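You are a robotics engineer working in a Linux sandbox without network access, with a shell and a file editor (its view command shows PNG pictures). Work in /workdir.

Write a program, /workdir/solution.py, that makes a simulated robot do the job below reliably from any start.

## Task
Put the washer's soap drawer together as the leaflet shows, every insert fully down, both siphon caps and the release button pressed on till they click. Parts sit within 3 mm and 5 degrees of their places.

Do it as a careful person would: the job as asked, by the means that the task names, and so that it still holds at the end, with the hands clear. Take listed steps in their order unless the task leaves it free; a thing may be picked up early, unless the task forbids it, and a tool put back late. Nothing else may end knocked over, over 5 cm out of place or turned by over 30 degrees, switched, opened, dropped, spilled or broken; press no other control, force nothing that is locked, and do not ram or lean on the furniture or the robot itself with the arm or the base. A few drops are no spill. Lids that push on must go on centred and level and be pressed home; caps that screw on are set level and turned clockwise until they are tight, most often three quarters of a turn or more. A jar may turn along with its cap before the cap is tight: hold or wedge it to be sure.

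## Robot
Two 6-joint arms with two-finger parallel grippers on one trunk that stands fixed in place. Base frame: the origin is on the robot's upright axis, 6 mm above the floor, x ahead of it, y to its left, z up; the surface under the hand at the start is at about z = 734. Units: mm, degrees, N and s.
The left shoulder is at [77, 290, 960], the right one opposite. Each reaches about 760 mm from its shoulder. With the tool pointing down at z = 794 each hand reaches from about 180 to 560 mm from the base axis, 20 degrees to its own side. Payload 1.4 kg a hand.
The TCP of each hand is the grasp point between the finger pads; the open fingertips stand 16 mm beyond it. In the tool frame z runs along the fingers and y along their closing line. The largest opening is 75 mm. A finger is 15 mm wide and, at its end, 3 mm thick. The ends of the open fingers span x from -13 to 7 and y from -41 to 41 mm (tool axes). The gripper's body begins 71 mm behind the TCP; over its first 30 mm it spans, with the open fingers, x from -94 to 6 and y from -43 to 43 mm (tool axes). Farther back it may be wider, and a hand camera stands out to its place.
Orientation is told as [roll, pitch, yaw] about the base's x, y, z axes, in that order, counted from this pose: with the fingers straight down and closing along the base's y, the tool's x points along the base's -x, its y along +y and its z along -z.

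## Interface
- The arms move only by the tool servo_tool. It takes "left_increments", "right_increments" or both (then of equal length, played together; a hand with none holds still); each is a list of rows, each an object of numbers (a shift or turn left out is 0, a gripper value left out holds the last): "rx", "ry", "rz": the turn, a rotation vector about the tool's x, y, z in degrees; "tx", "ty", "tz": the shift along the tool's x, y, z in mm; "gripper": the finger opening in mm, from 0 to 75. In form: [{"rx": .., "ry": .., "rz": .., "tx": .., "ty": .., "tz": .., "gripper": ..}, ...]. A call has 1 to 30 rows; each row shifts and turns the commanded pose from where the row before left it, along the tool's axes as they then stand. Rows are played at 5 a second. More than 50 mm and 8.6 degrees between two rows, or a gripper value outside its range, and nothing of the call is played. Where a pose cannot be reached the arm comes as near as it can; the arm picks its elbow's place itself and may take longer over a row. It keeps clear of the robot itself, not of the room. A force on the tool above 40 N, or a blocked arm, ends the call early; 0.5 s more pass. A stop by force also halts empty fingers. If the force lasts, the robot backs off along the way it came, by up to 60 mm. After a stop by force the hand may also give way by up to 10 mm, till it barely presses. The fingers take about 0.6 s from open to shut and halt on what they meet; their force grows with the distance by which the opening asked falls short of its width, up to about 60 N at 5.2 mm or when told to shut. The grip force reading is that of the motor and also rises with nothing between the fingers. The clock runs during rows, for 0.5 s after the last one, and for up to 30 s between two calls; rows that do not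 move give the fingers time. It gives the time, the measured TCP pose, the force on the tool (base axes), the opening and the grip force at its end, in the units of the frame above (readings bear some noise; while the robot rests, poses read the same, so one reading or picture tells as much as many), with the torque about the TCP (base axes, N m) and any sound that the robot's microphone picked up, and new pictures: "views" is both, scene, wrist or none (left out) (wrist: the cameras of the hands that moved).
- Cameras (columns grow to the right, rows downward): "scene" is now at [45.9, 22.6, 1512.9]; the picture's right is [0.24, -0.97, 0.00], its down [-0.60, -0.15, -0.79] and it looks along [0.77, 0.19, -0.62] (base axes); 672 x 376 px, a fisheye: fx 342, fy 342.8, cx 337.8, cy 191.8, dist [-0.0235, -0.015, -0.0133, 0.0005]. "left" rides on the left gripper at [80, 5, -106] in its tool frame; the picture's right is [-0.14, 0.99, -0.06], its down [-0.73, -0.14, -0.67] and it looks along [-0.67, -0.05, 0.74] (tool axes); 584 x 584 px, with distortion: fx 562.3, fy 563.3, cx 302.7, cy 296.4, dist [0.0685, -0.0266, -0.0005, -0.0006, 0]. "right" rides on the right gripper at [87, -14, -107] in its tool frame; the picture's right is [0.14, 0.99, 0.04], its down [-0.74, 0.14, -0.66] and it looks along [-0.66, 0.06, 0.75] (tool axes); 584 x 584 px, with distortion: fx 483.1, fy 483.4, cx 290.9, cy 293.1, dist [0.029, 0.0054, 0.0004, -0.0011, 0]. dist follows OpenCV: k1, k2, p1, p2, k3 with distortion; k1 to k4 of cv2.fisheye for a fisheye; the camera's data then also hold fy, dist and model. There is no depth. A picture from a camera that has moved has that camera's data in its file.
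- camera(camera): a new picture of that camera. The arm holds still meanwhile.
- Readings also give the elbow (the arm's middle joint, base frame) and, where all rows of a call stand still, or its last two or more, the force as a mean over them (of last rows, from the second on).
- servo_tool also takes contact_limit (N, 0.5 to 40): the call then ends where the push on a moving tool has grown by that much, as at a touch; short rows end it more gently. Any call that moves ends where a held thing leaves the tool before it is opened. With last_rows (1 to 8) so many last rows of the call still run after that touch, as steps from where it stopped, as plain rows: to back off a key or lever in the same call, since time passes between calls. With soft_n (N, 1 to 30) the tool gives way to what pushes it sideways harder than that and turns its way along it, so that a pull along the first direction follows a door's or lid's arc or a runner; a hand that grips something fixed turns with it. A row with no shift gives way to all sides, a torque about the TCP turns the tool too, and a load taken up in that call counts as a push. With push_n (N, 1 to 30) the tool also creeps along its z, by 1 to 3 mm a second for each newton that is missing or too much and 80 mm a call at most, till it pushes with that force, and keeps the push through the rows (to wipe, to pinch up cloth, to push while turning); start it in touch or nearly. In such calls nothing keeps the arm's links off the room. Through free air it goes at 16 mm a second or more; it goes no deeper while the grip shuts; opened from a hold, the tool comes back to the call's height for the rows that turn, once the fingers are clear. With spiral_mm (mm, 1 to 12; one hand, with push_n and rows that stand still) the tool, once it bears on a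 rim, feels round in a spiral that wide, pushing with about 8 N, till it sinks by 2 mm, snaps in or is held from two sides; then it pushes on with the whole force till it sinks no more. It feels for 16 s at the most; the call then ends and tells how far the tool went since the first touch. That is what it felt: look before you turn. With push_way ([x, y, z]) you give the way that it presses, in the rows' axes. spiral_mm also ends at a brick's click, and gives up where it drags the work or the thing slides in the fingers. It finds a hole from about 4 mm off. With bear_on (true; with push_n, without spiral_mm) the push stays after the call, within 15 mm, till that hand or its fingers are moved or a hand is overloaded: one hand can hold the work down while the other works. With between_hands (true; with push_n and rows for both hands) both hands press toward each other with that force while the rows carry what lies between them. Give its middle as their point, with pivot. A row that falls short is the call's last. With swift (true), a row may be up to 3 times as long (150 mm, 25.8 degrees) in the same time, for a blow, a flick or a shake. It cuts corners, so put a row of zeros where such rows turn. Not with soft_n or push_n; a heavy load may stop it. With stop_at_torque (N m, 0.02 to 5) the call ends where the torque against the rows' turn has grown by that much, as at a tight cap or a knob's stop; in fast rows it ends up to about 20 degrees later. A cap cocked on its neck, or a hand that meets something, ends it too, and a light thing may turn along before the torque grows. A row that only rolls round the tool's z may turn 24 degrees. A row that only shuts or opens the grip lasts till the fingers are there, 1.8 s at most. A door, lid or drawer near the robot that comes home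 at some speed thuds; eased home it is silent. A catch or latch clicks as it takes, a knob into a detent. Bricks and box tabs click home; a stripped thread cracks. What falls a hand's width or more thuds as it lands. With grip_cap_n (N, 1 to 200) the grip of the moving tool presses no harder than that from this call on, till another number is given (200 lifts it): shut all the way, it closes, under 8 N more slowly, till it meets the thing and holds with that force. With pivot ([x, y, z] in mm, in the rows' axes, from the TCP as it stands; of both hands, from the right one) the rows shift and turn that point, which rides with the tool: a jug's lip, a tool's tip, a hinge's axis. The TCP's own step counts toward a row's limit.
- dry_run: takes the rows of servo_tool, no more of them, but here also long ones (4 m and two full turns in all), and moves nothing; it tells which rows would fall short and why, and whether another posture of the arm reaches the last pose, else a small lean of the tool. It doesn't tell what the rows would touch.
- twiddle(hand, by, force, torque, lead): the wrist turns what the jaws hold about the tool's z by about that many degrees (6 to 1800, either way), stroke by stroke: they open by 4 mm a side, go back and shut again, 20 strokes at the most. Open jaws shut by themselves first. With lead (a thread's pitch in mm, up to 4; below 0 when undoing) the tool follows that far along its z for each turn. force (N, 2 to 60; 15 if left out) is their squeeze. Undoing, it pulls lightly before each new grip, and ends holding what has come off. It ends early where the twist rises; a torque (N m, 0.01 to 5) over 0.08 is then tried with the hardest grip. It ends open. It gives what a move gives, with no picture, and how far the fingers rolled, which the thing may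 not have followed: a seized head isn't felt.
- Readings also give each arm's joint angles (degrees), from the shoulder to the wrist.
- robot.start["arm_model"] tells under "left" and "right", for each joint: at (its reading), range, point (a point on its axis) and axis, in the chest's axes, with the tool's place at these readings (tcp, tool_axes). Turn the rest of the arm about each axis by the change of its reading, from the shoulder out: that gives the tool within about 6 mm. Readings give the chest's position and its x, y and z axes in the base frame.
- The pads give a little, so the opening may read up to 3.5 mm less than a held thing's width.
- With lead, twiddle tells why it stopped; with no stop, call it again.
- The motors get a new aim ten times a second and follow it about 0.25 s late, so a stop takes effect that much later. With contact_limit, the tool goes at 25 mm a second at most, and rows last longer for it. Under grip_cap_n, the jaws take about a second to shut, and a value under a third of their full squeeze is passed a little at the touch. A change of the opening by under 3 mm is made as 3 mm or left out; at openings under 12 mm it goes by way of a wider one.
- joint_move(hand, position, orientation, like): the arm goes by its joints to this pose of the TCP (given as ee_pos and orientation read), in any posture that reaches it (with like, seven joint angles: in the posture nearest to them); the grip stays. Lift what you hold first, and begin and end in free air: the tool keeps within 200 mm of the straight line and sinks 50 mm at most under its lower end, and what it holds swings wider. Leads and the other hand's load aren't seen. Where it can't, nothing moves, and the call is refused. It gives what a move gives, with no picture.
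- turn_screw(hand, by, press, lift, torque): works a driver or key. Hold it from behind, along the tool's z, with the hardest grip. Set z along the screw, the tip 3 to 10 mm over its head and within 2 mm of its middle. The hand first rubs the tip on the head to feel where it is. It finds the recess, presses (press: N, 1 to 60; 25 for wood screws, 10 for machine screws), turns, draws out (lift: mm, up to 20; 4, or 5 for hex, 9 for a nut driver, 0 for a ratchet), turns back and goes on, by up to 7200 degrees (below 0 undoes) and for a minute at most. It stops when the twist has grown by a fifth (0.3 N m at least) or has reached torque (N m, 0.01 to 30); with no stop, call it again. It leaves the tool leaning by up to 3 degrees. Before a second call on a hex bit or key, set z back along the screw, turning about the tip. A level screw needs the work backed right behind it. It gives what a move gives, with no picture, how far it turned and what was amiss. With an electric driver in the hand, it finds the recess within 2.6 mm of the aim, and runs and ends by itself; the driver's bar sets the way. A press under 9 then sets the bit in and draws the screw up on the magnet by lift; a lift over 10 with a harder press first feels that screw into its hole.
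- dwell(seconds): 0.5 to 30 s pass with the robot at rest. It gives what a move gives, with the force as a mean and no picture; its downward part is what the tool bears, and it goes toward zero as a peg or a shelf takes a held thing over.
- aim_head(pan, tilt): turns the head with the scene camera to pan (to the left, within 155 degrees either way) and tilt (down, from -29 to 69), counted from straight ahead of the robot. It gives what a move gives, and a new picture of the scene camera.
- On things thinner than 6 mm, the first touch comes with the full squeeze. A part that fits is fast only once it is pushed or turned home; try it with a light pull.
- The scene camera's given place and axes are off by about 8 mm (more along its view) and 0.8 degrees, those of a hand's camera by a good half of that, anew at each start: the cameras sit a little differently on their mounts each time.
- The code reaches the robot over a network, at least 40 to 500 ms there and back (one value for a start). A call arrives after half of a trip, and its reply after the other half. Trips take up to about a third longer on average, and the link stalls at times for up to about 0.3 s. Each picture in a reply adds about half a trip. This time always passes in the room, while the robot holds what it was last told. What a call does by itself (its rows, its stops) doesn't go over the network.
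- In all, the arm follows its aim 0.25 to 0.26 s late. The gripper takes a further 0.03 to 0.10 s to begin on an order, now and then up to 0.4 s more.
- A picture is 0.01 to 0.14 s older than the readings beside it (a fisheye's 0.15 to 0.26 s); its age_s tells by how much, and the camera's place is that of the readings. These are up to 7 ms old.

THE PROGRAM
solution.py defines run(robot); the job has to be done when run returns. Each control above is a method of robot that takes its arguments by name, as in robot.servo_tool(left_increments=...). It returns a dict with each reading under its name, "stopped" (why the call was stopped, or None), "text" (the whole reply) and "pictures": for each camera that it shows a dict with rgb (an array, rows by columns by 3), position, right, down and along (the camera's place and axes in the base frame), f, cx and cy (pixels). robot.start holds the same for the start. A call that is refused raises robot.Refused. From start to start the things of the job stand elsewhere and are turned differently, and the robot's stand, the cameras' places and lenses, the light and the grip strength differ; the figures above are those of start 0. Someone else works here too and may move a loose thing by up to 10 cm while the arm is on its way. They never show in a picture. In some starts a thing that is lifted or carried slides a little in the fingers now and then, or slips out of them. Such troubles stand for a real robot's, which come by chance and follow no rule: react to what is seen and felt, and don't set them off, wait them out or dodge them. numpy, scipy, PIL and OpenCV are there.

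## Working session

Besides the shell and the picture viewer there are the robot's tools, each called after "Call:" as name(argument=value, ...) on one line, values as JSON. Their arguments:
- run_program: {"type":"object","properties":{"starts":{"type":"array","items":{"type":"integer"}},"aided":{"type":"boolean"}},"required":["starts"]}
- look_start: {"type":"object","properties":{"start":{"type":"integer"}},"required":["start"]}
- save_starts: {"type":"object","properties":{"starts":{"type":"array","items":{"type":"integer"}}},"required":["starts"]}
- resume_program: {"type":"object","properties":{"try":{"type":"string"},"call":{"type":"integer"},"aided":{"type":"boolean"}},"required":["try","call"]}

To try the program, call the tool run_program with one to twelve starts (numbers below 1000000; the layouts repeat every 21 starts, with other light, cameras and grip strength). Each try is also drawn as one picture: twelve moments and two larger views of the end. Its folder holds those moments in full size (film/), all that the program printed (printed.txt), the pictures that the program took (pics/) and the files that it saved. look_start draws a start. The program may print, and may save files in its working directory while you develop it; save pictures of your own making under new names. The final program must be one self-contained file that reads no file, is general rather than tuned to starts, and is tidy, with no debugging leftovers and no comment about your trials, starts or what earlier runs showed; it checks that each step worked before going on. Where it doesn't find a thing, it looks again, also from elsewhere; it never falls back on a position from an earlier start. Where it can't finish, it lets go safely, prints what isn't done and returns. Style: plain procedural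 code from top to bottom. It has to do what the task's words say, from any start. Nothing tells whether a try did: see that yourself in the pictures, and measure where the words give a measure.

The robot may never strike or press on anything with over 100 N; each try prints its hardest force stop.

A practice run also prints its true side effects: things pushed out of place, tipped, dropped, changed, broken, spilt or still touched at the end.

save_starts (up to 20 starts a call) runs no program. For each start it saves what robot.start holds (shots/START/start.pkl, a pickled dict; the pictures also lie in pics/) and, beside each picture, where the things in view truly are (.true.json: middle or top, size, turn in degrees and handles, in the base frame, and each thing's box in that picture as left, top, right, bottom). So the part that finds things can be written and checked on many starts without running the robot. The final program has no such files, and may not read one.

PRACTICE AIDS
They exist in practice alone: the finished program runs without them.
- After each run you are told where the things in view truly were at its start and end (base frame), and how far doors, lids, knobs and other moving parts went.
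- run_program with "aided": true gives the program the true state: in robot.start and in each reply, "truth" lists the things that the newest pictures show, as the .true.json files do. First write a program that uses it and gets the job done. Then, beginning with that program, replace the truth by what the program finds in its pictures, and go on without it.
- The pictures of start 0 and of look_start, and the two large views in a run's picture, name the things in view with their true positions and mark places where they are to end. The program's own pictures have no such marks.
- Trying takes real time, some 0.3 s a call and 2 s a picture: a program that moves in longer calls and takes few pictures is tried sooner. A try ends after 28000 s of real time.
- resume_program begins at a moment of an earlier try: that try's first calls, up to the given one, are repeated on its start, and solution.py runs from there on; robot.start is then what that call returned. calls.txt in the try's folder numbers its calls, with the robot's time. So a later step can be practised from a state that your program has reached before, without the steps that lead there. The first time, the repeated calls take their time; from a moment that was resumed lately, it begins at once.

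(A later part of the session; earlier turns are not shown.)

```bash
cd /workdir && wc -l src/*.py && cat src/c_things.py src/d_plan.py
```

```text
   111 src/a_kin.py
   268 src/b_vision.py
    95 src/c_things.py
   292 src/d_plan.py
   275 src/e_arm.py
   269 src/f_look.py
   303 src/g_find.py
   190 src/h_handle.py
   230 src/i_insert.py
    77 src/z_run.py
  2110 total
# ---------------------------------------------------------------------------
# The drawer and its parts. The drawer's frame has its origin under the middle
# of the body, x towards the button's tab and y towards the lane with the tubes.
# A part's frame lies in the middle of its underside, with the drawer's axes
# when the part is in its place.
# ---------------------------------------------------------------------------
def mirrored(boxes):
    return list(boxes) + [(x0, x1, -y1, -y0, z0, z1) for x0, x1, y0, y1, z0, z1 in boxes]


def rib_pair(x, lane):
    return [(x - 1.5, x + 1.5, *sorted((lane * y, lane * (y + 4))), 3, 44) for y in (1.5, 53)]


LANE = 29.25
BOARD_THICKNESS = 12.0
DRAWER_BOXES = ([(-110, 110, -60, 60, 0, 3), (-110, -107, -60, 60, 3, 48), (107, 110, -60, 60, 3, 48),
                 (-107, 107, -1.5, 1.5, 3, 48), (-114.1, -110, -20, 20, 0, 48), (-117.1, -114.1, -30, 30, 0, 48),
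                 (110, 140, -12, 12, 30, 36), (11.6, 107, 1.5, 5.5, 38, 41.5), (11.6, 107, 53, 57, 38, 41.5)]
                + mirrored([(-107, 107, 57, 60, 3, 48)]) + rib_pair(-3.5, 1) + rib_pair(3.5, 1)
                + rib_pair(-28.5, -1) + rib_pair(-21.5, -1) + rib_pair(60.6, -1))
DRAWER_ROUNDS = [(-58, LANE, 9, 3, 7), (-58, LANE, 4.5, 7, 29), (65, LANE, 9, 3, 7), (65, LANE, 4.5, 7, 29),
                 (128, 0, 4, 36, 45)]
BLOCKS = mirrored([(-90, -50, 60.6, 70.6, 0, 12), (50, 90, 60.6, 70.6, 0, 12), (110.6, 120.6, 25, 50, 0, 12)])
RACKS = [(x, x + 8, y - 30, y + 30, 0, 14) for x in (-230, -218) for y in (-25, 80)]
BOARD_BOX = (-350, 350, -80, 160, -BOARD_THICKNESS, 0)

DRAWER = make_shape(DRAWER_BOXES + BLOCKS, DRAWER_ROUNDS, spacing=2.5)
STATION = make_shape(DRAWER_BOXES + BLOCKS + RACKS + [BOARD_BOX], DRAWER_ROUNDS, spacing=3.5)
FIXTURES = make_shape(BLOCKS + RACKS, spacing=20)
GROUND = make_shape([BOARD_BOX, (-900, 900, -600, 600, -300, -BOARD_THICKNESS)], spacing=300)
LEAFLET_LEAN = 25.0
LEAFLET = make_shape([(-210, 210, 0, 3, 0, 297)], spacing=8)

CAP = make_shape(rounds=[(0, 0, 8, 0, 28)], rings=[(4.75, 0)], spacing=1.2, bevel=0.25)
BUTTON = make_shape(rounds=[(0, 0, 10, 0, 14)], rings=[(4.0, 0)], spacing=1.2, bevel=0.5)
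DIVIDER, GATE = (make_shape([(-1.5, 1.5, -27.25, 27.25, 0, height), (-1.5, 1.5, -12, 12, height, 62)], spacing=1.5, bevel=0.18)
                 for height in (44, 38))
STRAINER = make_shape([(-21.8, 21.8, -27.25, 27.25, 0, 2), (-21.8, -18.8, -27.25, 27.25, 2, 36),
                       (18.8, 21.8, -27.25, 27.25, 2, 36), (-2, 2, -24.25, 24.25, 32, 36), (-2, 2, -12, 12, 36, 62)]
                      + mirrored([(-18.8, 18.8, 24.25, 27.25, 2, 36)]), bevel=0.45)
GRILLE = make_shape([(-16, 16, -6, 6, 5, 23)] + mirrored([(-50.5, 50.5, 19, 27.25, 0, 5)])
                    + [(x0, x1, -19, 19, 0, 5) for x0, x1 in
                       ((-50.5, -44), (-40, -36), (-32, -28), (-24, 24), (28, 32), (36, 40), (44, 50.5))])
PANEL = make_shape([(-14, 0, -75, 75, 0, 66), (0, 7, -35, 35, 48, 53), (-14.1, -14, -45.7, 45.7, 7.1, 29.9)]
                   + mirrored([(0, 7, 30.8, 35, 0, 48), (4, 7, 22, 30.8, 0, 48)]), bevel=0.75)

HALF_TURNS = [pose(rotation=turn(Z * a)) for a in (0, 180)]
FINE_TURNS = [pose(rotation=turn(Z * a)) for a in range(0, 360, 5)]
ALL_TURNS = FINE_TURNS[::3]
UPRIGHT, ON_SIDE, UPSIDE_DOWN = np.eye(3), turn(Y * 90), turn(Y * 180)
BORE = shift_grid(3, 1), [6.5 * way[:3, 0] for way in ALL_TURNS], Z, 0.75
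PULL_FIELD = ([(-14, y, z) for y in (-40, -10, 0, 10, 40) for z in (14, 19, 24)],
              [(-14, y, 35) for y in (-10, 0, 10)] + [(-14, y, z) for y in (-52, 52) for z in (14, 24)], X, 0.86)
MAKESHIFT = 12

# alike: turns that leave the part the same. rests: how it can lie on the table.
# grips: (point, closing direction, width, reluctance) of the ways to take it. keep off: what a finger could catch on.
# mark: what tells its two sides apart: dark points, light points, the way into them, their ratio, the turn-over.
KINDS = {
    "cap": {"shape": CAP, "colour": "blue", "alike": ALL_TURNS, "rests": [ON_SIDE, UPRIGHT, UPSIDE_DOWN],
            "grips": [((0, 0, 19), Y, 16, 0), ((0, 0, 11), Y, 16, 0.6), ((0, 0, 14), Z, 28, 1.5)],
            "mark": (*BORE, pose(28 * Z, UPSIDE_DOWN))},
    "button": {"shape": BUTTON, "colour": "warm", "alike": ALL_TURNS, "rests": [UPRIGHT, ON_SIDE, UPSIDE_DOWN],
               "grips": [((0, 0, 8.5), Y, 20, 0), ((0, 0, 5.5), Y, 20, 0.3), ((0, 0, 7), Z, 14, 1.5)],
               "mark": (*BORE, pose(14 * Z, UPSIDE_DOWN))},
    "divider": {"shape": DIVIDER, "colour": "grey", "alike": HALF_TURNS, "rests": [UPRIGHT, ON_SIDE],
                "grips": [((0, 0, 52), X, 3, 0), ((0, 0, 20), Y, 54.5, MAKESHIFT)]},
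    "grille": {"shape": GRILLE, "colour": "blue", "alike": HALF_TURNS, "rests": [UPRIGHT, UPSIDE_DOWN],
               "grips": [((0, 0, 16), Y, 12, 0), ((0, 0, 16), X, 32, 1), ((0, 0, 2.5), Y, 54.5, MAKESHIFT)]},
    "strainer": {"shape": STRAINER, "colour": "warm", "alike": HALF_TURNS, "rests": [UPRIGHT, ON_SIDE, turn(X * 90)],
                 "grips": [((0, 0, 51), X, 4, 0), ((0, 0, 16), X, 43.6, MAKESHIFT), ((0, 0, 16), Y, 54.5, MAKESHIFT)]},
    "panel": {"shape": PANEL, "colour": "grey", "alike": HALF_TURNS[:1], "rests": [UPRIGHT, ON_SIDE, turn(Y * -90)],
              "grips": ([((-7, y, 62.5), X, 14, abs(y) / 16) for y in (0, 25, -25, 50, -50)]
                        + [((-7, y, 64.8), X, 14, abs(y) / 16 + 0.2) for y in (0, 25, -25)]
                        + [((-7, y, 33), Z, 66, MAKESHIFT) for y in (40, -40)]),
              "keep off": [make_shape([(0, 7, -35, 35, 48, 54.3)])],
              "mark": (*PULL_FIELD, pose(-14 * X, turn(Z * 180)))},
}
KINDS["gate"] = dict(KINDS["divider"], shape=GATE, colour="green")

# The leaflet's steps in their order. seat: the part's place in the drawer. mouth: the height at which its underside
# first meets the drawer. It is offered with a tilt over the landing spot, so that its lowest corner enters first,
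# and is then pushed towards one guide after the other till it has sunk in so far.
STEPS = [dict(zip(("name", "kind", "seat", "mouth", "tilt", "landing", "guides", "sunk", "snaps"), row)) for row in (
    ("first siphon cap", "cap", (-58, LANE, 7.8), 30.5, (0, 0, 0), (0, 0), [(0, 0)], 4, True),
    ("second siphon cap", "cap", (65, LANE, 7.8), 30.5, (0, 0, 0), (0, 0), [(0, 0)], 4, True),
    ("divider", "divider", (0, LANE, 3.7), 48, (3, 0, 0), (0, 2), [(0, -1.5)], 6, False),
    ("grille", "grille", (56, LANE, 40.2), 48, (3, 1, 0), (-1, 2), [(1, -1.5)], 4.5, False),
    ("liquid gate", "gate", (-25, -LANE, 3.7), 48, (3, 0, 0), (0, 2), [(0, -1.5)], 6, False),
    ("strainer", "strainer", (84.5, -LANE, 3), 48, (3, 3, 0), (-1, 2), [(1.5, -1.5)], 6, False),
    ("release button", "button", (128, 0, 36.5), 45.5, (0, 0, 0), (0, 0), [(0, 0)], 3, True),
    ("front panel", "panel", (-117.5, 0, 0.8), 48, (5, 0, 0.4), (-2.8, -12), [(1.5, -12), (4, 3), (0, 2)], 7, False))]


# ---------------------------------------------------------------------------
# Planning: the room that an arm needs, and which grips lead to a part's place
# ---------------------------------------------------------------------------
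PINCH = np.array([0.5, 0.0, 9.5])
FINGERTIP = 16.0
WIDE_OPEN = 75.0
OVER_DRAWER = 64.0
STAND_OFF = pose(-60 * Z)
SPARES = (26, 18, 12, 8)
FINGER_BALLS = np.array([(x, r, z, r) for z, r, row in (
    (14, 2, (4.5, -0.5, -5.5)), (8, 2.7, (4, -3.5, -11)), (1, 3.3, (3, -4, -11, -18)), (-7, 4.2, (2, -7, -15, -23)),
    (-17, 6, (0, -10, -20, -30)), (-29, 8.5, (-2, -14, -26, -38)), (-45, 12, (-6, -26, -48)),
    (-58, 13, (-7, -32, -60, -82))) for x in row])
HAND_BALLS = np.array([(x, y, -82, 17) for x in (-10, -44, -78) for y in (-31, 0, 31)]
                      + [(-44, 0, -118, 33), (-44, 0, -166, 48), (20, 0, -115, 12), (50, 0, -115, 12)])
TRUNK = make_shape([(-150, 160, -520, 520, 0, 860), (-150, 110, -380, 380, 0, 1010)], spacing=300)
HANDY_SPOTS = ((330, 0), (340, -140), (340, 140), (380, -300), (380, 300))
GRIP_ANGLES = np.arange(0, 360, 5)
REGRIP_COST = {"cap": 3, "button": 3, "grille": 3, "strainer": 3, "panel": 6, "divider": 10, "gate": 10}

ARMS = {hand: {} for hand in HANDS}
WORLD = {"parts": [], "views": [], "sightings": [], "casts": {}, "sounds": []}


def hand_balls(hand, gap):
    """Balls (x, y, z, radius) that fill a hand, in its tool frame, the fingertips first."""
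    fingers = FINGER_BALLS + (0, gap / 2, 0, 0)
    both = np.stack([fingers, fingers * (1, -1, 1, 1)], 1).reshape(-1, 4)
    return np.vstack([both, HAND_BALLS, np.r_[apply(ARMS[hand]["mount"], (0, 0, -8)), 21]])


def placed_balls(tools, balls):
    centres = balls[..., :3] @ np.swapaxes(tools[..., :3, :3], -1, -2) + tools[..., None, :3, 3]
    return np.concatenate([centres, np.broadcast_to(balls[..., 3:], centres.shape[:-1] + (1,))], -1)


def arm_balls(hand, q, gap=WIDE_OPEN):
    """Balls that fill a whole arm with what it holds, in the base frame."""
    heading = turn(Z * q[0])
    shoulder = np.array([60, 300 * SIDE[hand], 960]) + heading @ (20, 0, 0)
    elbow = shoulder + heading @ turn(Y * q[1]) @ (0, 0, 264)
    wrist = elbow + heading @ turn(Y * (q[1] + q[2] - 90)) @ (245, 0, 60)
    balls = hand_balls(hand, gap)
    held = ARMS[hand].get("held")
    if held:
        points = KINDS[held["kind"]]["shape"]["points"]
        points = apply(held["in_hand"], points[::len(points) // 40 + 1])
        balls = np.vstack([balls, np.c_[points, np.ones(len(points))]])
    return np.vstack([placed_balls(forward(hand, q), balls), np.c_[np.linspace(wrist, elbow, 6), np.full(6, 48)]])


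def box_distance(boxes, points):
    distance = FAR
    for box in boxes:
        beyond = np.maximum(box[::2] - points, points - box[1::2])
        distance = np.minimum(distance, norm(np.maximum(beyond, 0), axis=-1) + np.minimum(beyond.max(-1), 0))
    return distance


def clearances(balls, obstacles):
    """The free space round each ball, counted up to 40 mm. Obstacles are pairs of shape and pose."""
    free = np.full(balls.shape[:-1], 40.0)
    for shape, place in obstacles:
        boxes = np.vstack([shape["boxes"]] + [(x - r, x + r, y - r, y + r, a, b) for x, y, r, a, b in shape["rounds"]])
        corners = apply(place, shape["points"])
        reach = balls[..., 3:] + 40
        near = ((balls[..., :3] + reach > corners.min(0)) & (balls[..., :3] - reach < corners.max(0))).all(-1)
        distance = box_distance(boxes, apply(inv(place), balls[near][:, :3])) - balls[near][:, 3]
        free[near] = np.minimum(free[near], distance)
    return free


def ball_gap(some, others):
    return (norm(some[:, None, :3] - others[:, :3], axis=-1) - some[:, None, 3] - others[:, 3]).min()


def others_than(part):
    return [other for other in WORLD["parts"] if other is not part and other["pose"] is not None]


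def shapes_besides(part=None):
    return [(KINDS[other["kind"]]["shape"], other["pose"]) for other in others_than(part)]


def screens_for(part):
    """What may hide a part."""
    return [(DRAWER, WORLD["drawer"]), (FIXTURES, WORLD["board"])] + shapes_besides(part)


def obstacles_besides(part=None):
    """All that stands about, except the given part, what the hands hold and the foot of the leaflet's stand."""
    return screens_for(part) + [(LEAFLET, WORLD["leaflet"] @ pose(30 * Z)), (TRUNK, np.eye(4))]


def ground_height(points):
    local = apply(inv(WORLD["board"]), points)[..., :2]
    on_board = ((local > BOARD_BOX[0:4:2]) & (local < BOARD_BOX[1:4:2])).all(-1)
    in_drawer = (np.abs(apply(inv(WORLD["drawer"]), points)[..., :2]) < DRAWER_BOXES[0][1:4:2]).all(-1)
    return WORLD["board"][2, 3] - BOARD_THICKNESS * ~on_board + DRAWER_BOXES[0][5] * in_drawer


def resting(shape, point, rotation):
    """The pose of a shape that rests on the ground with its middle over the point."""
    points = shape["points"] @ rotation.T
    position = point - (points.min(0) + points.max(0)) / 2
    position[2] = ground_height(point) - points[:, 2].min()
    return pose(position, rotation)


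def posture_cost(hand, tools):
    """How awkward tool poses are for an arm; infinite where it cannot take them."""
    q = np.nan_to_num(inverse(hand, tools), nan=999.0)
    room = np.minimum(q - ARMS[hand]["offsets"] - JOINT_LOW, JOINT_HIGH - q + ARMS[hand]["offsets"]).min(-1)
    bend = np.minimum(q[..., 2], q[..., 2] - ARMS[hand]["offsets"][2])
    cost = ((np.maximum(12 - room, 0) / 6) ** 2 + (np.maximum(60 - bend, 0) / 14) ** 2
            + (q[..., 4] / 60) ** 2 + (np.maximum(q[..., 2] - 125, 0) / 15) ** 2)
    wary = placed_balls(tools, np.c_[[WRIST_IN_TOOL, (-44, 0, -82), PINCH, ARMS[hand]["mount"][:3, 3]], (85, 90, 70, 48)])
    off_trunk = (box_distance(TRUNK["boxes"], wary[..., :3]) > wary[..., 3]).all(-1) & (wary[..., 0, 0] > 240)
    return np.where((room > 3) & (bend > 32) & (q[..., 2] < 138) & off_trunk, cost, np.inf)


def grip_table(hand, kind):
    """All grips of a kind of part: tool poses in the part's frame, their widths and their costs."""
    tables = KINDS[kind].setdefault("tables", {})
    if hand not in tables:
        tools, widths, costs = [], [], []
        for point, closing, width, reluctance in KINDS[kind]["grips"]:
            for y in (closing, -closing):
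                for angle in GRIP_ANGLES:
                    z = turn(y * angle) @ (X if closing[2] else -Z)
                    tools.append(pose(point, np.array([np.cross(y, z), y, z]).T) @ pose(-PINCH))
                    widths.append(width)
                    costs.append(reluctance)
        balls = placed_balls(np.array(tools), np.array([hand_balls(hand, width + 3) for width in widths]))
        free = clearances(balls, [(shape, np.eye(4)) for shape in [KINDS[kind]["shape"], *KINDS[kind].get("keep off", ())]]).min(-1)
        tables[hand] = np.array(tools), np.array(widths, float), np.where(free > 1, costs, np.inf)
    return tables[hand]


def straddling(tools, spare):
    """Where tools stand while their fingers are so much wider than the part. If the closing line slopes, the lower
    finger goes no deeper than it will be when shut, and from above the fingertips lie evenly on both sides."""
    across, result = unit(tools[..., :3, 1] * (1, 1, 0)), tools.copy()
    result[..., :3, 3] -= (FINGERTIP - PINCH[2]) * across * (across * tools[..., :3, 2]).sum(-1, keepdims=True)
    result[..., 2, 3] += spare / 2 * np.abs(tools[..., 2, 1])
    return result


def room_cost(hand, tools, gaps, obstacles):
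    """How cramped tool poses are; infinite where the hand would touch something. Fingertips may touch the ground."""
    shapes = {gap: hand_balls(hand, gap) for gap in set(gaps)}
    balls = placed_balls(tools, np.array([shapes[gap] for gap in gaps]))
    above = clearances(balls, [(GROUND, WORLD["board"])]) + 8 * (np.arange(balls.shape[1]) < 20)
    free = np.minimum(clearances(balls, obstacles), above).min(-1)
    return np.where(free > 1.5, (np.maximum(8 - free, 0) / 3) ** 2 + np.maximum(25 - free, 0) / 50, np.inf)


def grip_costs(hand, kind, places, obstacles, rise, spare, tilt_weight):
    """Costs (places by grips) of holding a part at these places, coming from so high above
    with the fingers so much wider than the part."""
    grips, widths, own_costs = grip_table(hand, kind)
    tools = np.asarray(places)[:, None] @ grips
    tilt = np.degrees(np.arccos(np.clip(-tools[..., 2, 2], -1, 1)))
    cost = own_costs + tilt_weight * (tilt / 30) ** 2 + 200 / spare * tools[..., 2, 1] ** 2
    cost[(tilt > 62) | (np.abs(tools[..., 2, 1]) > 0.68)] = np.inf
    for height in (0, rise):
        live = np.isfinite(cost)
        cost[live] += 0.5 * posture_cost(hand, pose(Z * height) @ tools[live])
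    live = np.isfinite(cost)
    if live.any():
        gaps = np.minimum(np.broadcast_to(widths, cost.shape)[live] + spare, WIDE_OPEN)
        cost[live] += room_cost(hand, straddling(tools[live], spare), gaps, obstacles)
    return cost


def stops_for(part, rests):
    """Level places with room round them for setting a part down: for each, all poses that look the same."""
    kind = KINDS[part["kind"]]
    corner = np.array([180.0, -520.0, 0.0])
    grid = corner + 10 * np.moveaxis(np.indices((50, 105, 1)), 0, -1)[:, :, 0]
    grid[..., 2] = heights = ground_height(grid)
    balls = np.stack([np.concatenate([grid + height * Z, np.full((50, 105, 1), 20)], -1) for height in (8, 35, 60)])
    step = ndimage.maximum_filter(heights, 3) > ndimage.minimum_filter(heights, 3)
    room = np.minimum(clearances(balls, obstacles_besides(part)).min(0) + 20, 25 * ndimage.distance_transform_edt(~step))
    middles, stops = grid[10:40, 10:95].reshape(-1, 3), []
    for rest in rests:
        standing = abs(rest[2, 2]) > 0.9
        for yaw in ALL_TURNS[:24 // len(kind["alike"])] if standing else ALL_TURNS:
            rotation = yaw[:3, :3] @ rest
            footprint = np.unique(np.round((kind["shape"]["points"] - kind["shape"]["middle"]) @ rotation[:2].T / 10), axis=0)
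            cells = np.round((middles - corner)[:, None, :2] / 10 + footprint).astype(int)
            free = room[cells[..., 0], cells[..., 1]].min(1)
            merit = 3 * free - 1000 * (free < 20)
            for index in {np.argmax(merit - norm(middles[:, :2] - spot, axis=1)) for spot in HANDY_SPOTS}:
                stops.append(resting(kind["shape"], middles[index], rotation)
                             @ np.array(kind["alike"] if standing or len(kind["alike"]) < 3 else HALF_TURNS))
    return stops


def levelled(kind, place):
    """A round part's pose, spun about its axis till its y is level."""
    if KINDS[kind]["alike"] is not ALL_TURNS:
        return place
    return place @ pose(rotation=turn(Z * np.degrees(np.arctan2(place[2, 1], place[2, 0]))))


def plan_regrips(part, onward, targets, aside):
    """Lower the costs (hands by grips) of going on with a part where setting it down and taking it anew is cheaper,
    and note those places in the targets. A part that is only put aside is done with when it is far from here."""
    kind, grips = part["kind"], grip_table("left", part["kind"])[0]
    is_round = KINDS[kind]["alike"] is ALL_TURNS
    stops = stops_for(part, KINDS[kind]["rests"] if is_round else [UPRIGHT])
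    places, stop_of = np.vstack(stops), np.repeat(np.arange(len(stops)), [len(stop) for stop in stops])
    picking = np.array([grip_costs(hand, kind, places, obstacles_besides(part), 30, 20, 0.3) for hand in HANDS])
    # A stout part rights itself when it is let go leaning a little.
    leans = np.arange(-2, 3) if is_round or kind == "strainer" else np.zeros(1, int)
    neighbours = np.array([np.roll(np.arange(len(grips)).reshape(-1, len(GRIP_ANGLES)), -lean, -1).ravel() for lean in leans])
    putting = np.array([picking[..., some] + 0.25 * lean ** 2 for lean, some in zip(leans, neighbours)])
    for _ in range(1 if aside else 4):
        from_stop = np.array([0.0 if aside and norm((stop[0] - part["pose"])[:2, 3]) > 150 else np.inf for stop in stops])
        np.minimum.at(from_stop, stop_of, (picking + onward[:, None]).min((0, 2)))
        by_stop = putting.min(0) + from_stop[stop_of][:, None] + REGRIP_COST[kind]
        for h, g in np.argwhere(by_stop.min(1) < onward - 1e-6):
            best = by_stop[h, :, g].argmin()
            leaning = grips[neighbours[putting[:, h, best, g].argmin(), g]]
            onward[h, g], targets[h, g] = by_stop[h, best, g], places[best] @ leaning @ inv(grips[g])


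def plan_hand_over(kind, taking, onward):
    """The cheapest way to pass a part from hand to hand in the air, for the costs (hands by grips) of taking it
    and of going on with it: that cost, the first hand's index, both grips and the part's pose."""
    grips, widths, _ = grip_table("left", kind)
    meetings = np.array([pose((400, 0, WORLD["board"][2, 3] + 190), rotation) @ pose(-KINDS[kind]["shape"]["middle"])
                         for rotation in Rotation.random(1500, 0).as_matrix()])
    best = np.inf, 0, 0, 0, None
    for h, hands in enumerate((HANDS, HANDS[::-1])):
        choices = [], []
        for hand, costs, ways in zip(hands, (taking[h], onward[1 - h]), choices):
            for g in 3 * np.argsort(costs[::3])[:30]:
                tools = meetings @ grips[g]
                cost = costs[g] + (posture_cost(hand, tools) + posture_cost(hand, tools @ STAND_OFF)) / 2
                ways.append((g, np.where(tools[:, 2, 2] < 0, cost, np.inf),
                             placed_balls(grips[g], hand_balls(hand, min(widths[g] + 20, WIDE_OPEN)))))
        for first, first_cost, first_balls in choices[0]:
            for second, second_cost, second_balls in choices[1]:
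                fingers = ball_gap(first_balls, second_balls)
                bodies = ball_gap(first_balls[first_balls[:, 3] > 10], second_balls[second_balls[:, 3] > 10])
                cost = first_cost + second_cost + (max(20 - fingers, 0) / 6) ** 2 + (max(70 - bodies, 0) / 15) ** 2
                if cost.min() < best[0] and fingers > 5:
                    best = cost.min(), h, first, second, meetings[cost.argmin()]
    return best


def plan_move(part, step):
    """The first move on the cheapest way of a part to its seat (without a step: out of the way): the hand, the grip,
    the fingers' opening, the part's pose for that grip and where it goes, or the move of the hand that it is passed to.
    None if there is no way."""
    kind, obstacles = part["kind"], obstacles_besides(part)
    alike, grips, widths = np.array(KINDS[kind]["alike"]), *grip_table("left", kind)[:2]
    rolls = KINDS[kind]["alike"] is ALL_TURNS and abs(part["pose"][2, 2]) < 0.3
    starts = levelled(kind, part["pose"]) @ (FINE_TURNS if rolls else alike)
    taking = np.array([[grip_costs(hand, kind, starts, obstacles, 30, spare, 0.3) + (14 / spare) ** 2 - 0.29
                        for spare in SPARES] for hand in HANDS])
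    for hand, grip in part.get("bad grips", ()):
        taking[HANDS.index(hand), :, :, widths == widths[grip]] += 0.7
    if not np.isfinite(taking).any():
        return None
    direct, targets = np.full((2, len(grips)), np.inf), np.zeros((2, len(grips), 4, 4))
    if step:
        seats, rise = WORLD["drawer"] @ pose(step["seat"]) @ alike, OVER_DRAWER - step["seat"][2]
        seating = np.array([grip_costs(hand, kind, pose(4 * Z) @ seats, obstacles, rise, 7, 1.5) for hand in HANDS])
        tips_below = (placed_balls(grips, FINGER_BALLS) @ (0, 0, 1, -1)).min(-1) < 0
        direct, targets = np.where(tips_below, np.inf, seating.min(1)), seats[seating.argmin(1)]
    least, onward = taking.min((1, 2)), direct.copy()
    if (least + direct).min() > REGRIP_COST[kind] + 1:
        plan_regrips(part, onward, targets, not step)

    def move(h, g, start, spare):
        return {"hand": HANDS[h], "grip": g, "opening": min(widths[g] + spare, WIDE_OPEN), "start": start,
                "target": targets[h, g], "final": onward[h, g] == direct[h, g]}

    cost, (h, g), passed_on = (least + onward).min(), np.unravel_index((least + onward).argmin(), least.shape), None
    if cost > 2 * MAKESHIFT:
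        passing = plan_hand_over(kind, least, onward)
        if passing[0] < cost + MAKESHIFT:
            cost, h, g = passing[:3]
            passed_on = move(1 - h, *passing[3:], SPARES[0])
    spare, start = np.unravel_index(taking[h, :, :, g].argmin(), taking.shape[1:3])
    log("  plan cost", cost)
    return dict(move(h, g, starts[start], SPARES[spare]), passed_on=passed_on) if np.isfinite(cost) else None
```

```bash
cd /workdir && cat dev/load.py && tail -30 runs/027_start251/log.txt && ls runs/027_start251 | head -40
```

```text
exec(open('/workdir/dev/v.py').read())
import zlib
def log(*a):
    if VERB: print(*[round(float(x),2) if isinstance(x,(float,np.floating)) else x for x in a])
def keep(*a): pass
VERB=1
np.set_printoptions(precision=1,suppress=True,linewidth=200)
def picfiles(run):
    return sorted([f for f in glob.glob(run+'/pics/*.png') if '/000_' not in f],key=lambda f:int(os.path.basename(f).split('_')[0]))
def fat(run,s):
    f=picfiles(run)[s['pic']-1];p=json.load(open(f[:-3]+'json'))
    v=make_view(dict(position=[0,0,0],right=X,down=Y,along=Z,f=1,cx=0,cy=0,rgb=cv2.imread(f)[:,:,::-1].copy()))
    v.update({k:x for k,x in s.items() if k!='range'})
    v['range']=np.frombuffer(zlib.decompress(s['range'][1]),np.float32).reshape(s['range'][2]).copy();return v
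def load(run,k=0):
    tag,a,w=pickle.load(open(sorted(glob.glob(run+'/state_*.pkl'))[k],'rb'))
    WORLD.clear();WORLD.update(w);WORLD['views']=[fat(run,s) for s in w.get('views',[])]
    for h in HANDS: ARMS[h].clear();ARMS[h].update(a[h])
    for k in KINDS.values(): k.pop('tables',0)
NAME={'cap':'blue siphon cap','button':'orange release button','divider':'grey divider','gate':'green liquid gate','grille':'blue grille','strainer':'yellow strainer','panel':'front panel'}
def truths(run):
    T={}
    for r in pickle.load(open(run+'/replies.pkl','rb')):
        for t in r[3].get('truth',[]) or []: T[(t['name'],tuple(np.round(np.array(t.get('centre',t.get('top')))/8)))]=t
    return list(T.values())
def true_parts(run):
    T=truths(run);d=[t for t in T if t['name']=='soap drawer'][0]
    D=pose(d['centre'],turn(Z*d['yaw']))@pose((-11.5,0,-24));M=WORLD['board']@inv(D);out=[]
    for k in NAME:
        for t in T:
            if t['name']==NAME[k]: out.append((k,apply(M,t['centre']),t))
    return out
126/31 checkpoint second siphon cap
128/32   registered 0.8 115 [-0.2 -0.   0.2  0.   0.1  0.1]
128/32 inspect cap 0.73 [ 0.3 -0.4 -0.1  0.   0.   0.8]
128/32    end -1 0.58 1.01
128/32 TROUBLE the second siphon cap cannot be gripped where it lies
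128/32 checkpoint second siphon cap
130/33   registered 0.8 117 [-0.3  0.  -0.8  0.   0.1  0. ]
130/33 inspect cap 0.71 [ 0.1  0.1 -0.2  0.   0.  -0.6]
130/33    end -1 0.57 0.99
130/33 TROUBLE the second siphon cap cannot be gripped where it lies
130/33 checkpoint second siphon cap
132/34   registered 0.8 118 [0.2 0.1 0.9 0.  0.1 0. ]
132/34 inspect cap 0.71 [ 0.4 -0.2 -0.1  0.   0.  -0.5]
132/34    end -1 0.56 1.0
132/34 TROUBLE the second siphon cap cannot be gripped where it lies
132/34 checkpoint second siphon cap
134/35   registered 0.8 116 [-0.3  0.2 -0.5  0.   0.1  0. ]
134/35 inspect cap 0.71 [ 0.1 -0.1 -0.1  0.   0.   0.2]
134/35    end -1 0.57 0.97
134/35 TROUBLE the second siphon cap cannot be gripped where it lies
134/35 checkpoint second siphon cap
136/36   registered 0.81 111 [-0.1 -0.1 -0.3  0.   0.1  0. ]
136/36 inspect cap 0.74 [ 0.2 -0.3 -0.   0.   0.   0.8]
136/36    end -1 0.58 1.01
136/36 TROUBLE the second siphon cap cannot be gripped where it lies
136/36 checkpoint second siphon cap
138/37   registered 0.81 111 [-0.2 -0.5  0.2  0.1  0.1 -0. ]
138/37 inspect cap 0.72 [ 0.1 -0.1 -0.1  0.   0.  -0.4]
138/37    end -1 0.57 0.97
138/37 TROUBLE the second siphon cap cannot be gripped where it lies
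calls.txt
film
film.png
kept.pkl
log.txt
pics
printed.txt
replies.pkl
solution.py
state_0029.pkl
state_0053.pkl
state_0075.pkl
state_0121.pkl
state_0124.pkl
state_0126.pkl
state_0128.pkl
state_0130.pkl
state_0132.pkl
state_0134.pkl
state_0136.pkl
```

```bash
cd /workdir && cat src/a_kin.py src/e_arm.py
```

```text
import re

import cv2
import numpy as np
from scipy import ndimage
from scipy.spatial.transform import Rotation

# ---------------------------------------------------------------------------
# Poses (4 x 4 matrices; mm and degrees) and the arms' kinematics
# ---------------------------------------------------------------------------
X, Y, Z = np.eye(3)
HANDS = ("left", "right")
SIDE = {"left": 1.0, "right": -1.0}
DOWN = np.diag([-1.0, 1.0, -1.0])
JOINT_LOW = np.array([-140.0, -88.0, 2.0, -88.0, -88.0, -118.0])
JOINT_HIGH = np.array([140.0, 118.0, 175.0, 88.0, 88.0, 118.0])
WRIST_IN_TOOL = np.array([-44.0, 0.0, -166.3])
inv = np.linalg.inv
norm = np.linalg.norm


def unit(v):
    v = np.asarray(v, float)
    return v / np.maximum(norm(v, axis=-1, keepdims=True), 1e-12)


def turn(vector):
    """Rotation matrix of a rotation vector in degrees."""
    return cv2.Rodrigues(np.radians(np.asarray(vector, float)))[0]


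def turn_vector(rotation):
    return Rotation.from_matrix(rotation[:3, :3]).as_rotvec(degrees=True)


def angle_between(a, b):
    return float(np.degrees(np.arccos(np.clip(unit(a) @ unit(b), -1, 1))))


def turn_onto(a, b):
    """The smallest rotation that takes direction a to direction b."""
    axis = np.cross(a, b)
    if norm(axis) < 1e-9:
        axis = np.cross(a, X if abs(unit(a)[0]) < 0.9 else Y)
    return turn(unit(axis) * angle_between(a, b))


def pose(position=(0, 0, 0), rotation=None):
    result = np.eye(4)
    result[:3, 3] = position
    if rotation is not None:
        result[:3, :3] = rotation
    return result


def apply(transform, points):
    return np.asarray(points, float) @ transform[:3, :3].T + transform[:3, 3]


def shifted(transform, vector):
    return pose(vector) @ transform


def forward(hand, q):
    """Tool pose for six joint angles, each counted about the base's own axes."""
    heading = turn(Z * q[0])
    upper = heading @ turn(Y * q[1])
    fore = heading @ turn(Y * (q[1] + q[2] - 90))
    wrist = heading @ turn(Y * (q[1] + q[2] + q[3] - 180))
    rotation = wrist @ turn(X * q[4]) @ turn(Z * q[5]) @ DOWN
    position = (np.array([60, 300 * SIDE[hand], 960]) + heading @ (20, 0, 0) + upper @ (0, 0, 264)
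                + fore @ (245, 0, 60) + wrist @ (0, 0, -74) - rotation @ WRIST_IN_TOOL)
    return pose(position, rotation)


def inverse(hand, tools):
    """Joint angles for one tool pose or a stack of them; NaN beyond the arm's length."""
    rotation = tools[..., :3, :3]
    w = tools[..., :3, 3] + rotation @ WRIST_IN_TOOL - (60, 300 * SIDE[hand], 960)
    heading = np.arctan2(w[..., 1], w[..., 0])
    c, s = np.cos(heading)[..., None], np.sin(heading)[..., None]
    m = rotation @ DOWN
    ahead, left, up = c * m[..., 0, :] + s * m[..., 1, :], c * m[..., 1, :] - s * m[..., 0, :], m[..., 2, :]
    pitch = np.arctan2(ahead[..., 2], up[..., 2])
    sway = -np.arcsin(np.clip(left[..., 2], -1, 1))
    roll = np.arctan2(left[..., 0], left[..., 1])
    out = np.hypot(w[..., 0], w[..., 1]) - 20 + 74 * np.sin(pitch)
    high = w[..., 2] + 74 * np.cos(pitch)
    fore = np.hypot(245, 60)
    cosine = (out ** 2 + high ** 2 - 264 ** 2 - fore ** 2) / (2 * 264 * fore)
    bend = np.arccos(np.where(np.abs(cosine) <= 1, cosine, np.nan))
    shoulder = np.arctan2(out, high) - np.arctan2(fore * np.sin(bend), 264 + fore * np.cos(bend))
    elbow = bend + np.arctan2(60, 245)
    return np.degrees(np.stack([heading, shoulder, elbow, pitch + np.pi - shoulder - elbow, sway, roll], -1))


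def read_pose(reply, hand):
    rotation = Rotation.from_euler("xyz", reply[hand + "_orientation"], degrees=True).as_matrix()
    return pose(reply[hand + "_ee_pos"], rotation @ DOWN)


def jacobian(hand, q):
    """Shift (mm) and turn (degrees) of the tool for one degree of each joint."""
    here = forward(hand, q)
    columns = []
    for step in np.eye(6) * 0.01:
        there = forward(hand, q + step)
        columns.append(np.r_[there[:3, 3] - here[:3, 3], turn_vector(there @ inv(here))] / 0.01)
    return np.array(columns).T


# ---------------------------------------------------------------------------
# Moving. The joints are springs with dry friction, so each is commanded
# a little beyond where it should stop; that lead is learnt along the way.
# ---------------------------------------------------------------------------
STIFFNESS = np.radians([80.0, 80.0, 80.0, 10.0, 10.0, 10.0])
FIRST_LEADS = np.array([[-0.3, -1.6, -1.0, -0.5, -0.75, -0.8], [0.35, 1.2, 0.6, 0.65, 0.8, 0.8]])
SLOW_FRICTION = np.array([1, 1.35, 1, 1, 1, 1])
SHOULDER = np.eye(6)[1]
# An arm's errors: joint offsets, sag of the joints under load, the camera's mount, the arm's base.
ERROR_SPREADS = np.array([2, 2, 2, 3, 3, 3] + [0.1, 0.15, 0.15, 1, 1, 0.5] + [4] * 3 + [0.4] * 3 + [2] * 3 + [0.4] * 3)


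class Trouble(Exception):
    """A step did not go as planned."""


def weight_torques(hand, q):
    """Roughly the torques (N m) that hold the arm up."""
    def energy(angles):
        elbow = 264 * np.cos(np.radians(angles[1]))
        wrist = elbow + (turn(Y * (angles[1] + angles[2] - 90)) @ (245, 0, 60))[2]
        return 0.00981 * (0.9 * apply(forward(hand, angles), (-40, 0, -100))[2] + wrist + 1.5 * elbow)
    return (np.array([energy(q + step) for step in np.eye(6) * 0.01]) - energy(q)) / np.radians(0.01)


def model_tool(hand, q, errors=None, torques=None):
    """Where the tool is, by the arm's known errors, when the joints read q."""
    errors = ARMS[hand]["errors"] if errors is None else errors
    torques = weight_torques(hand, q) if torques is None else torques
    return nudged(forward(hand, q + errors[:6] - errors[6:12] * torques), errors[18:], np.array([60, 300 * SIDE[hand], 960]))


def true_tool(hand, q):
    """The same, mended by what the hand's camera saw last if that was near by."""
    tool, (seen_at, step) = model_tool(hand, q), ARMS[hand]["mend"]
    return nudged(tool, step * np.exp(-(norm(tool[:3, 3] - seen_at) / 150) ** 4), seen_at)


def tool_now(hand):
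    return true_tool(hand, ARMS[hand]["q"])


def joints_for(hand, tool):
    """The joint readings at which the tool really has this pose, or None."""
    q = inverse(hand, tool) - ARMS[hand]["offsets"]
    for _ in range(3):
        if np.isfinite(q).all():
            q = q + inverse(hand, tool) - inverse(hand, true_tool(hand, q))
    return q if (q > JOINT_LOW + 1).all() and (q < JOINT_HIGH - 1).all() and q[2] > 20 else None


def within_reach(hand, goal):
    """A tool pose, leaning outwards a little where the arm would be too nearly stretched."""
    across = unit(np.cross(Z, goal[:3, 3] - (60, 300 * SIDE[hand], 0)))
    for lean in range(10):
        tool = nudged(goal, np.r_[0, 0, 0, -lean * across], apply(goal, PINCH))
        q = joints_for(hand, tool)
        if q is not None and q[2] > 32:
            return tool
    return goal


def balls_at(hand, q):
    return arm_balls(hand, q + ARMS[hand]["offsets"], ARMS[hand]["gap"])


def other_hand(hand):
    return HANDS[hand == "left"]


def note_readings(reply):
    WORLD["sounds"] += re.findall(r"snap|click|pop", " ".join(re.findall(r"heard:.*", reply.get("text", ""))))
    for hand in HANDS:
        if hand + "_ee_pos" in reply:
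            q = inverse(hand, read_pose(reply, hand))
            ARMS[hand].update(gap=reply[hand + "_finger_gap"], force=np.array(reply[hand + "_ft_force"]))
            if np.isfinite(q).all():
                ARMS[hand]["q"] = q


def jump(robot, hand, tool):
    """A free move by the joints, which also makes the commanded pose known."""
    angles = Rotation.from_matrix(tool[:3, :3] @ DOWN).as_euler("xyz", degrees=True)
    try:
        note_readings(robot.joint_move(hand=hand, position=tool[:3, 3].tolist(), orientation=angles.tolist()))
    except robot.Refused as refusal:
        raise Trouble(f"a move of the {hand} arm was refused: {refusal}") from refusal
    ARMS[hand].update(aim=inverse(hand, tool), astray=False)


def play(robot, hand, aims, gap=None):
    """Command one set of joint angles after the other."""
    arm, rows = ARMS[hand], []
    for aim in np.clip(aims, JOINT_LOW, JOINT_HIGH):
        whole = inv(forward(hand, arm["aim"])) @ forward(hand, aim)
        count = int(max(norm(whole[:3, 3]) / 47, norm(turn_vector(whole)) / 8.3)) + 1
        tools = [forward(hand, q) for q in np.linspace(arm["aim"], aim, count + 1)]
        for change in (inv(a) @ b for a, b in zip(tools, tools[1:])):
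            rows.append(dict(zip(("tx", "ty", "tz", "rx", "ry", "rz"), np.r_[change[:3, 3], turn_vector(change)].tolist())))
        arm["aim"] = aim
    if gap is not None:
        rows[0]["gripper"] = float(np.clip(gap, 0, WIDE_OPEN))
    for first in range(0, len(rows), 30):
        reply = robot.servo_tool(**{hand + "_increments": rows[first:first + 30]})
        note_readings(reply)
        if reply["stopped"] or "out of reach" in reply["text"]:
            arm.update(aim=arm["q"], astray=True)
            raise Trouble(f"the {hand} arm was stopped: {reply['stopped'] or 'out of reach'}")


def lead_for(hand, change, slow=False):
    """The commands' lead that moves joints the way of the change and leaves the others at rest."""
    down, up = ARMS[hand]["leads"]
    return (up + down) / 2 + (up - down) / 2 * np.sign(change) * (np.abs(change) > 0.15) * (SLOW_FRICTION if slow else 1)


def relax(robot, hand, gap=None):
    """Gently take the tension out of the joints, and set the fingers."""
    tense, slack = ARMS[hand]["aim"], ARMS[hand]["q"] + lead_for(hand, np.zeros(6))
    play(robot, hand, list(np.linspace(tense, slack, int(np.abs(tense - slack).max()) + 2)[1:]) + [slack], gap)


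def jog(robot, hand, way):
    """The smallest move of the shoulder, down (1) or up (-1). Tells whether the tool was free to go."""
    before, height = ARMS[hand]["q"], tool_now(hand)[2, 3]
    for extra in (0.85, 1.25, 1.8, 2.5):
        play(robot, hand, [before + lead_for(hand, way * SHOULDER) + way * extra * SHOULDER] * 2)
        if way > 0 and ARMS[hand]["force"][2] > 3:
            break
        if way * (ARMS[hand]["q"] - before)[1] > 0.25:
            return way * (height - tool_now(hand)[2, 3]) > 1.2
    return False


def follow(robot, hand, path, stride=35.0, gap=None, learn=True):
    """Go through the joint angles of a path, the tool by about the stride (mm) a row."""
    arm = ARMS[hand]
    corners, aims = [arm["q"]] + list(path), []
    for start, end in zip(corners, corners[1:]):
        sweep = jacobian(hand, (start + end) / 2) @ (end - start)
        count = int(max(norm(sweep[:3]) / stride, norm(sweep[3:]) / min(7.5, stride / 2))) + 1
        aims += list(np.linspace(start, end, count + 1)[1 if aims else 0:] + lead_for(hand, end - start, not learn))
    play(robot, hand, aims + aims[-1:] * 2, gap)
    if learn:
        for joint in np.flatnonzero(np.abs(corners[-1] - corners[-2]) > 1):
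            way = int(corners[-1][joint] > corners[-2][joint])
            surprise = arm["aim"][joint] - arm["q"][joint] - arm["leads"][way, joint]
            arm["leads"][way, joint] += 0.3 * np.clip(surprise, -0.7, 0.7)


def go_straight(robot, hand, goal, stride=10.0, learn=False):
    start = tool_now(hand)
    step = difference(goal, start, start[:3, 3])
    shares = np.linspace(0, 1, int(norm(step[:3]) / 25) + 2)[1:]
    path = [joints_for(hand, nudged(start, step * share, start[:3, 3])) for share in shares]
    if path[-1] is None:
        raise Trouble(f"the {hand} hand cannot reach its goal")
    follow(robot, hand, [q for q in path if q is not None], stride, learn=learn)


def point_slopes(hand, point):
    """The Jacobian of a point that rides with the tool."""
    slopes = jacobian(hand, ARMS[hand]["q"] + ARMS[hand]["offsets"])
    slopes[:3] += np.cross(np.radians(slopes[3:].T), tool_now(hand)[:3, :3] @ point).T
    return slopes


def lead_for_force(hand, point, force):
    """The commands' lead with which a point of the tool exerts a force (N)."""
    return np.degrees(point_slopes(hand, point)[:3].T @ force) / 1000 / STIFFNESS


def wrist_change(hand, goal, point, lowered=False, axes=np.eye(3)):
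    """The change of the wrist's joints that brings a point of the tool in line, along the third of the axes, with its
    place in the goal pose, and the miss that it mends. If the shoulder is yet to lower the tool, its arc is allowed for."""
    here, both = tool_now(hand), np.kron(np.eye(2), axes.T)
    slopes, miss = both @ point_slopes(hand, point), both @ difference(goal, here, apply(here, point))
    rows, joints = ([0, 1, 5, 2], [3, 4, 5, 1]) if lowered else ([0, 1, 5], [3, 4, 5])
    change = np.r_[0, 0, 0, np.linalg.lstsq(slopes[np.ix_(rows, joints)], miss[rows], rcond=0.01)[0][:3]]
    return change, miss - slopes[:, 1] * miss[2] / slopes[2, 1] if lowered else miss


def nudge_wrist(robot, hand, change, boost, extra=0.0):
    """Turn the wrist's joints a little. The boost grows for those that lag."""
    before, way = ARMS[hand]["q"], np.sign(change) * (np.abs(change) > (1, 1, 1, 0.06, 0.08, 0.25))
    sides = (way > 0).astype(int), np.arange(6)
    change = np.clip(change, -2, 2) * np.abs(way)
    play(robot, hand, [before + change + lead_for(hand, way) + way * boost[sides] + extra] * 2)
    boost[sides] += 0.8 * np.clip(way * (before + change - ARMS[hand]["q"]), -0.3, 0.5)


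def settle(robot, hand, goal, point=PINCH, tolerance=1.0, lowered=False, axes=np.eye(3), tries=7):
    """Bring a point of the tool over its place in the goal pose. The large joints move in jerks,
    so this is left to the wrist."""
    boost = np.zeros((2, 6))
    for _ in range(tries):
        change, miss = wrist_change(hand, goal, point, lowered, axes)
        if norm(miss[:2]) < tolerance and abs(miss[5]) < tolerance:
            break
        nudge_wrist(robot, hand, change, boost)


def raised(hand, q, height):
    """Joint angles with the tool so much higher, leaning outwards as far as the wrist needs it."""
    tool, across = forward(hand, q), turn(Z * q[0]) @ Y
    for lean in range(0, 60, 4):
        high = inverse(hand, nudged(tool, np.r_[height * Z, -lean * across], tool[:3, 3]))
        if (high > np.minimum(q, JOINT_LOW + 3) - 0.1).all() and (high < np.maximum(q, JOINT_HIGH - 3) + 0.1).all() \
                and high[2] > min(q[2] - 1, 30):
            return high
    return q - (0, height / 8, 0, 0, 0, 0)


def path_room(hand, path, obstacles):
    """The least free space of an arm along a path of joint angles."""
    poses = np.vstack([np.linspace(a, b, int(np.abs((b - a) * (2, 2, 2, 1, 1, 0.6)).max() / 3) + 2)
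                       for a, b in zip(path, path[1:])])
    balls = np.vstack([balls_at(hand, q) for q in poses])
    other = balls_at(other_hand(hand), ARMS[other_hand(hand)]["q"])
    return clearances(balls, obstacles + [(GROUND, WORLD["board"])]).min(), ball_gap(balls, other)


def parked(hand):
    return inverse(hand, pose((270, 450 * SIDE[hand], 980), DOWN))


def get_clear(robot, hand):
    """After a stop, go up into free air and make the commanded pose known again. The other arm gives way if it must."""
    try:
        rise(robot, hand, 70)
    except Trouble:
        other = other_hand(hand)
        follow(robot, other, [raised(other, ARMS[other]["q"], 30) + (12 * SIDE[other], 0, 0, 0, 0, 0)], 10, learn=False)
        rise(robot, hand, 40)
    jump(robot, hand, forward(hand, np.clip(ARMS[hand]["q"], JOINT_LOW + 2, JOINT_HIGH - 2)))


def travel(robot, hand, goal, gap=None, yielding=True):
    """Go to these joint angles over all that stands in the way; the other arm makes room if it must."""
    if goal is None:
        raise Trouble(f"the {hand} hand cannot reach its goal")
    if ARMS[hand]["astray"]:
        get_clear(robot, hand)
    start, obstacles, choices = ARMS[hand]["q"], obstacles_besides(), []
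    wanted = min(18, path_room(hand, [start] * 2, obstacles)[0] - 3, path_room(hand, [goal] * 2, obstacles)[0] - 3)
    least = 30 if norm((forward(hand, goal) - forward(hand, start))[:2]) < 50 else 85
    for height, drawn_in in ((least, 0), (110, 0), (140, 0), (100, 25), (180, 0), (150, 45), (60, 0)):
        ends = [raised(hand, q, max(WORLD["board"][2, 3] + height - (balls_at(hand, q) @ (0, 0, 1, -1)).min(), 0))
                for q in (start, goal)]
        over = [ends[0], (ends[0] + ends[1]) / 2 + drawn_in * np.array([0, -1, 1, 0, 0, 0]), ends[1]]
        path = [start] + over + [goal]
        room, apart = path_room(hand, path, obstacles)
        choices.append((min(room - wanted, path_room(hand, over, obstacles)[0] - 18, FAR if yielding else apart - 30), apart, path))
        if choices[-1][0] >= 0:
            break
    margin, apart, path = max(choices, key=lambda choice: choice[0])
    if margin < -15:
        raise Trouble(f"there is no free way for the {hand} hand")
    if apart < 30 and yielding and norm(goal - parked(hand)) > 1:
        travel(robot, other_hand(hand), parked(other_hand(hand)))
    follow(robot, hand, [q for before, q in zip(path, path[1:]) if np.abs(q - before).max() > 0.01] or [goal], gap=gap)


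def come_over(robot, hand, goal, height, gap=None):
    """Travel to so high above a tool pose, leaning if it is not to be reached otherwise."""
    high, low = joints_for(hand, shifted(goal, height * Z)), joints_for(hand, goal)
    travel(robot, hand, raised(hand, low, height) if high is None and low is not None else high, gap)


def rise(robot, hand, height, stride=10.0):
    """Lift the tool straight up."""
    q = ARMS[hand]["q"]
    follow(robot, hand, [raised(hand, q, h) for h in np.linspace(0, height, int(height / 25) + 2)[1:]], stride, learn=False)
```

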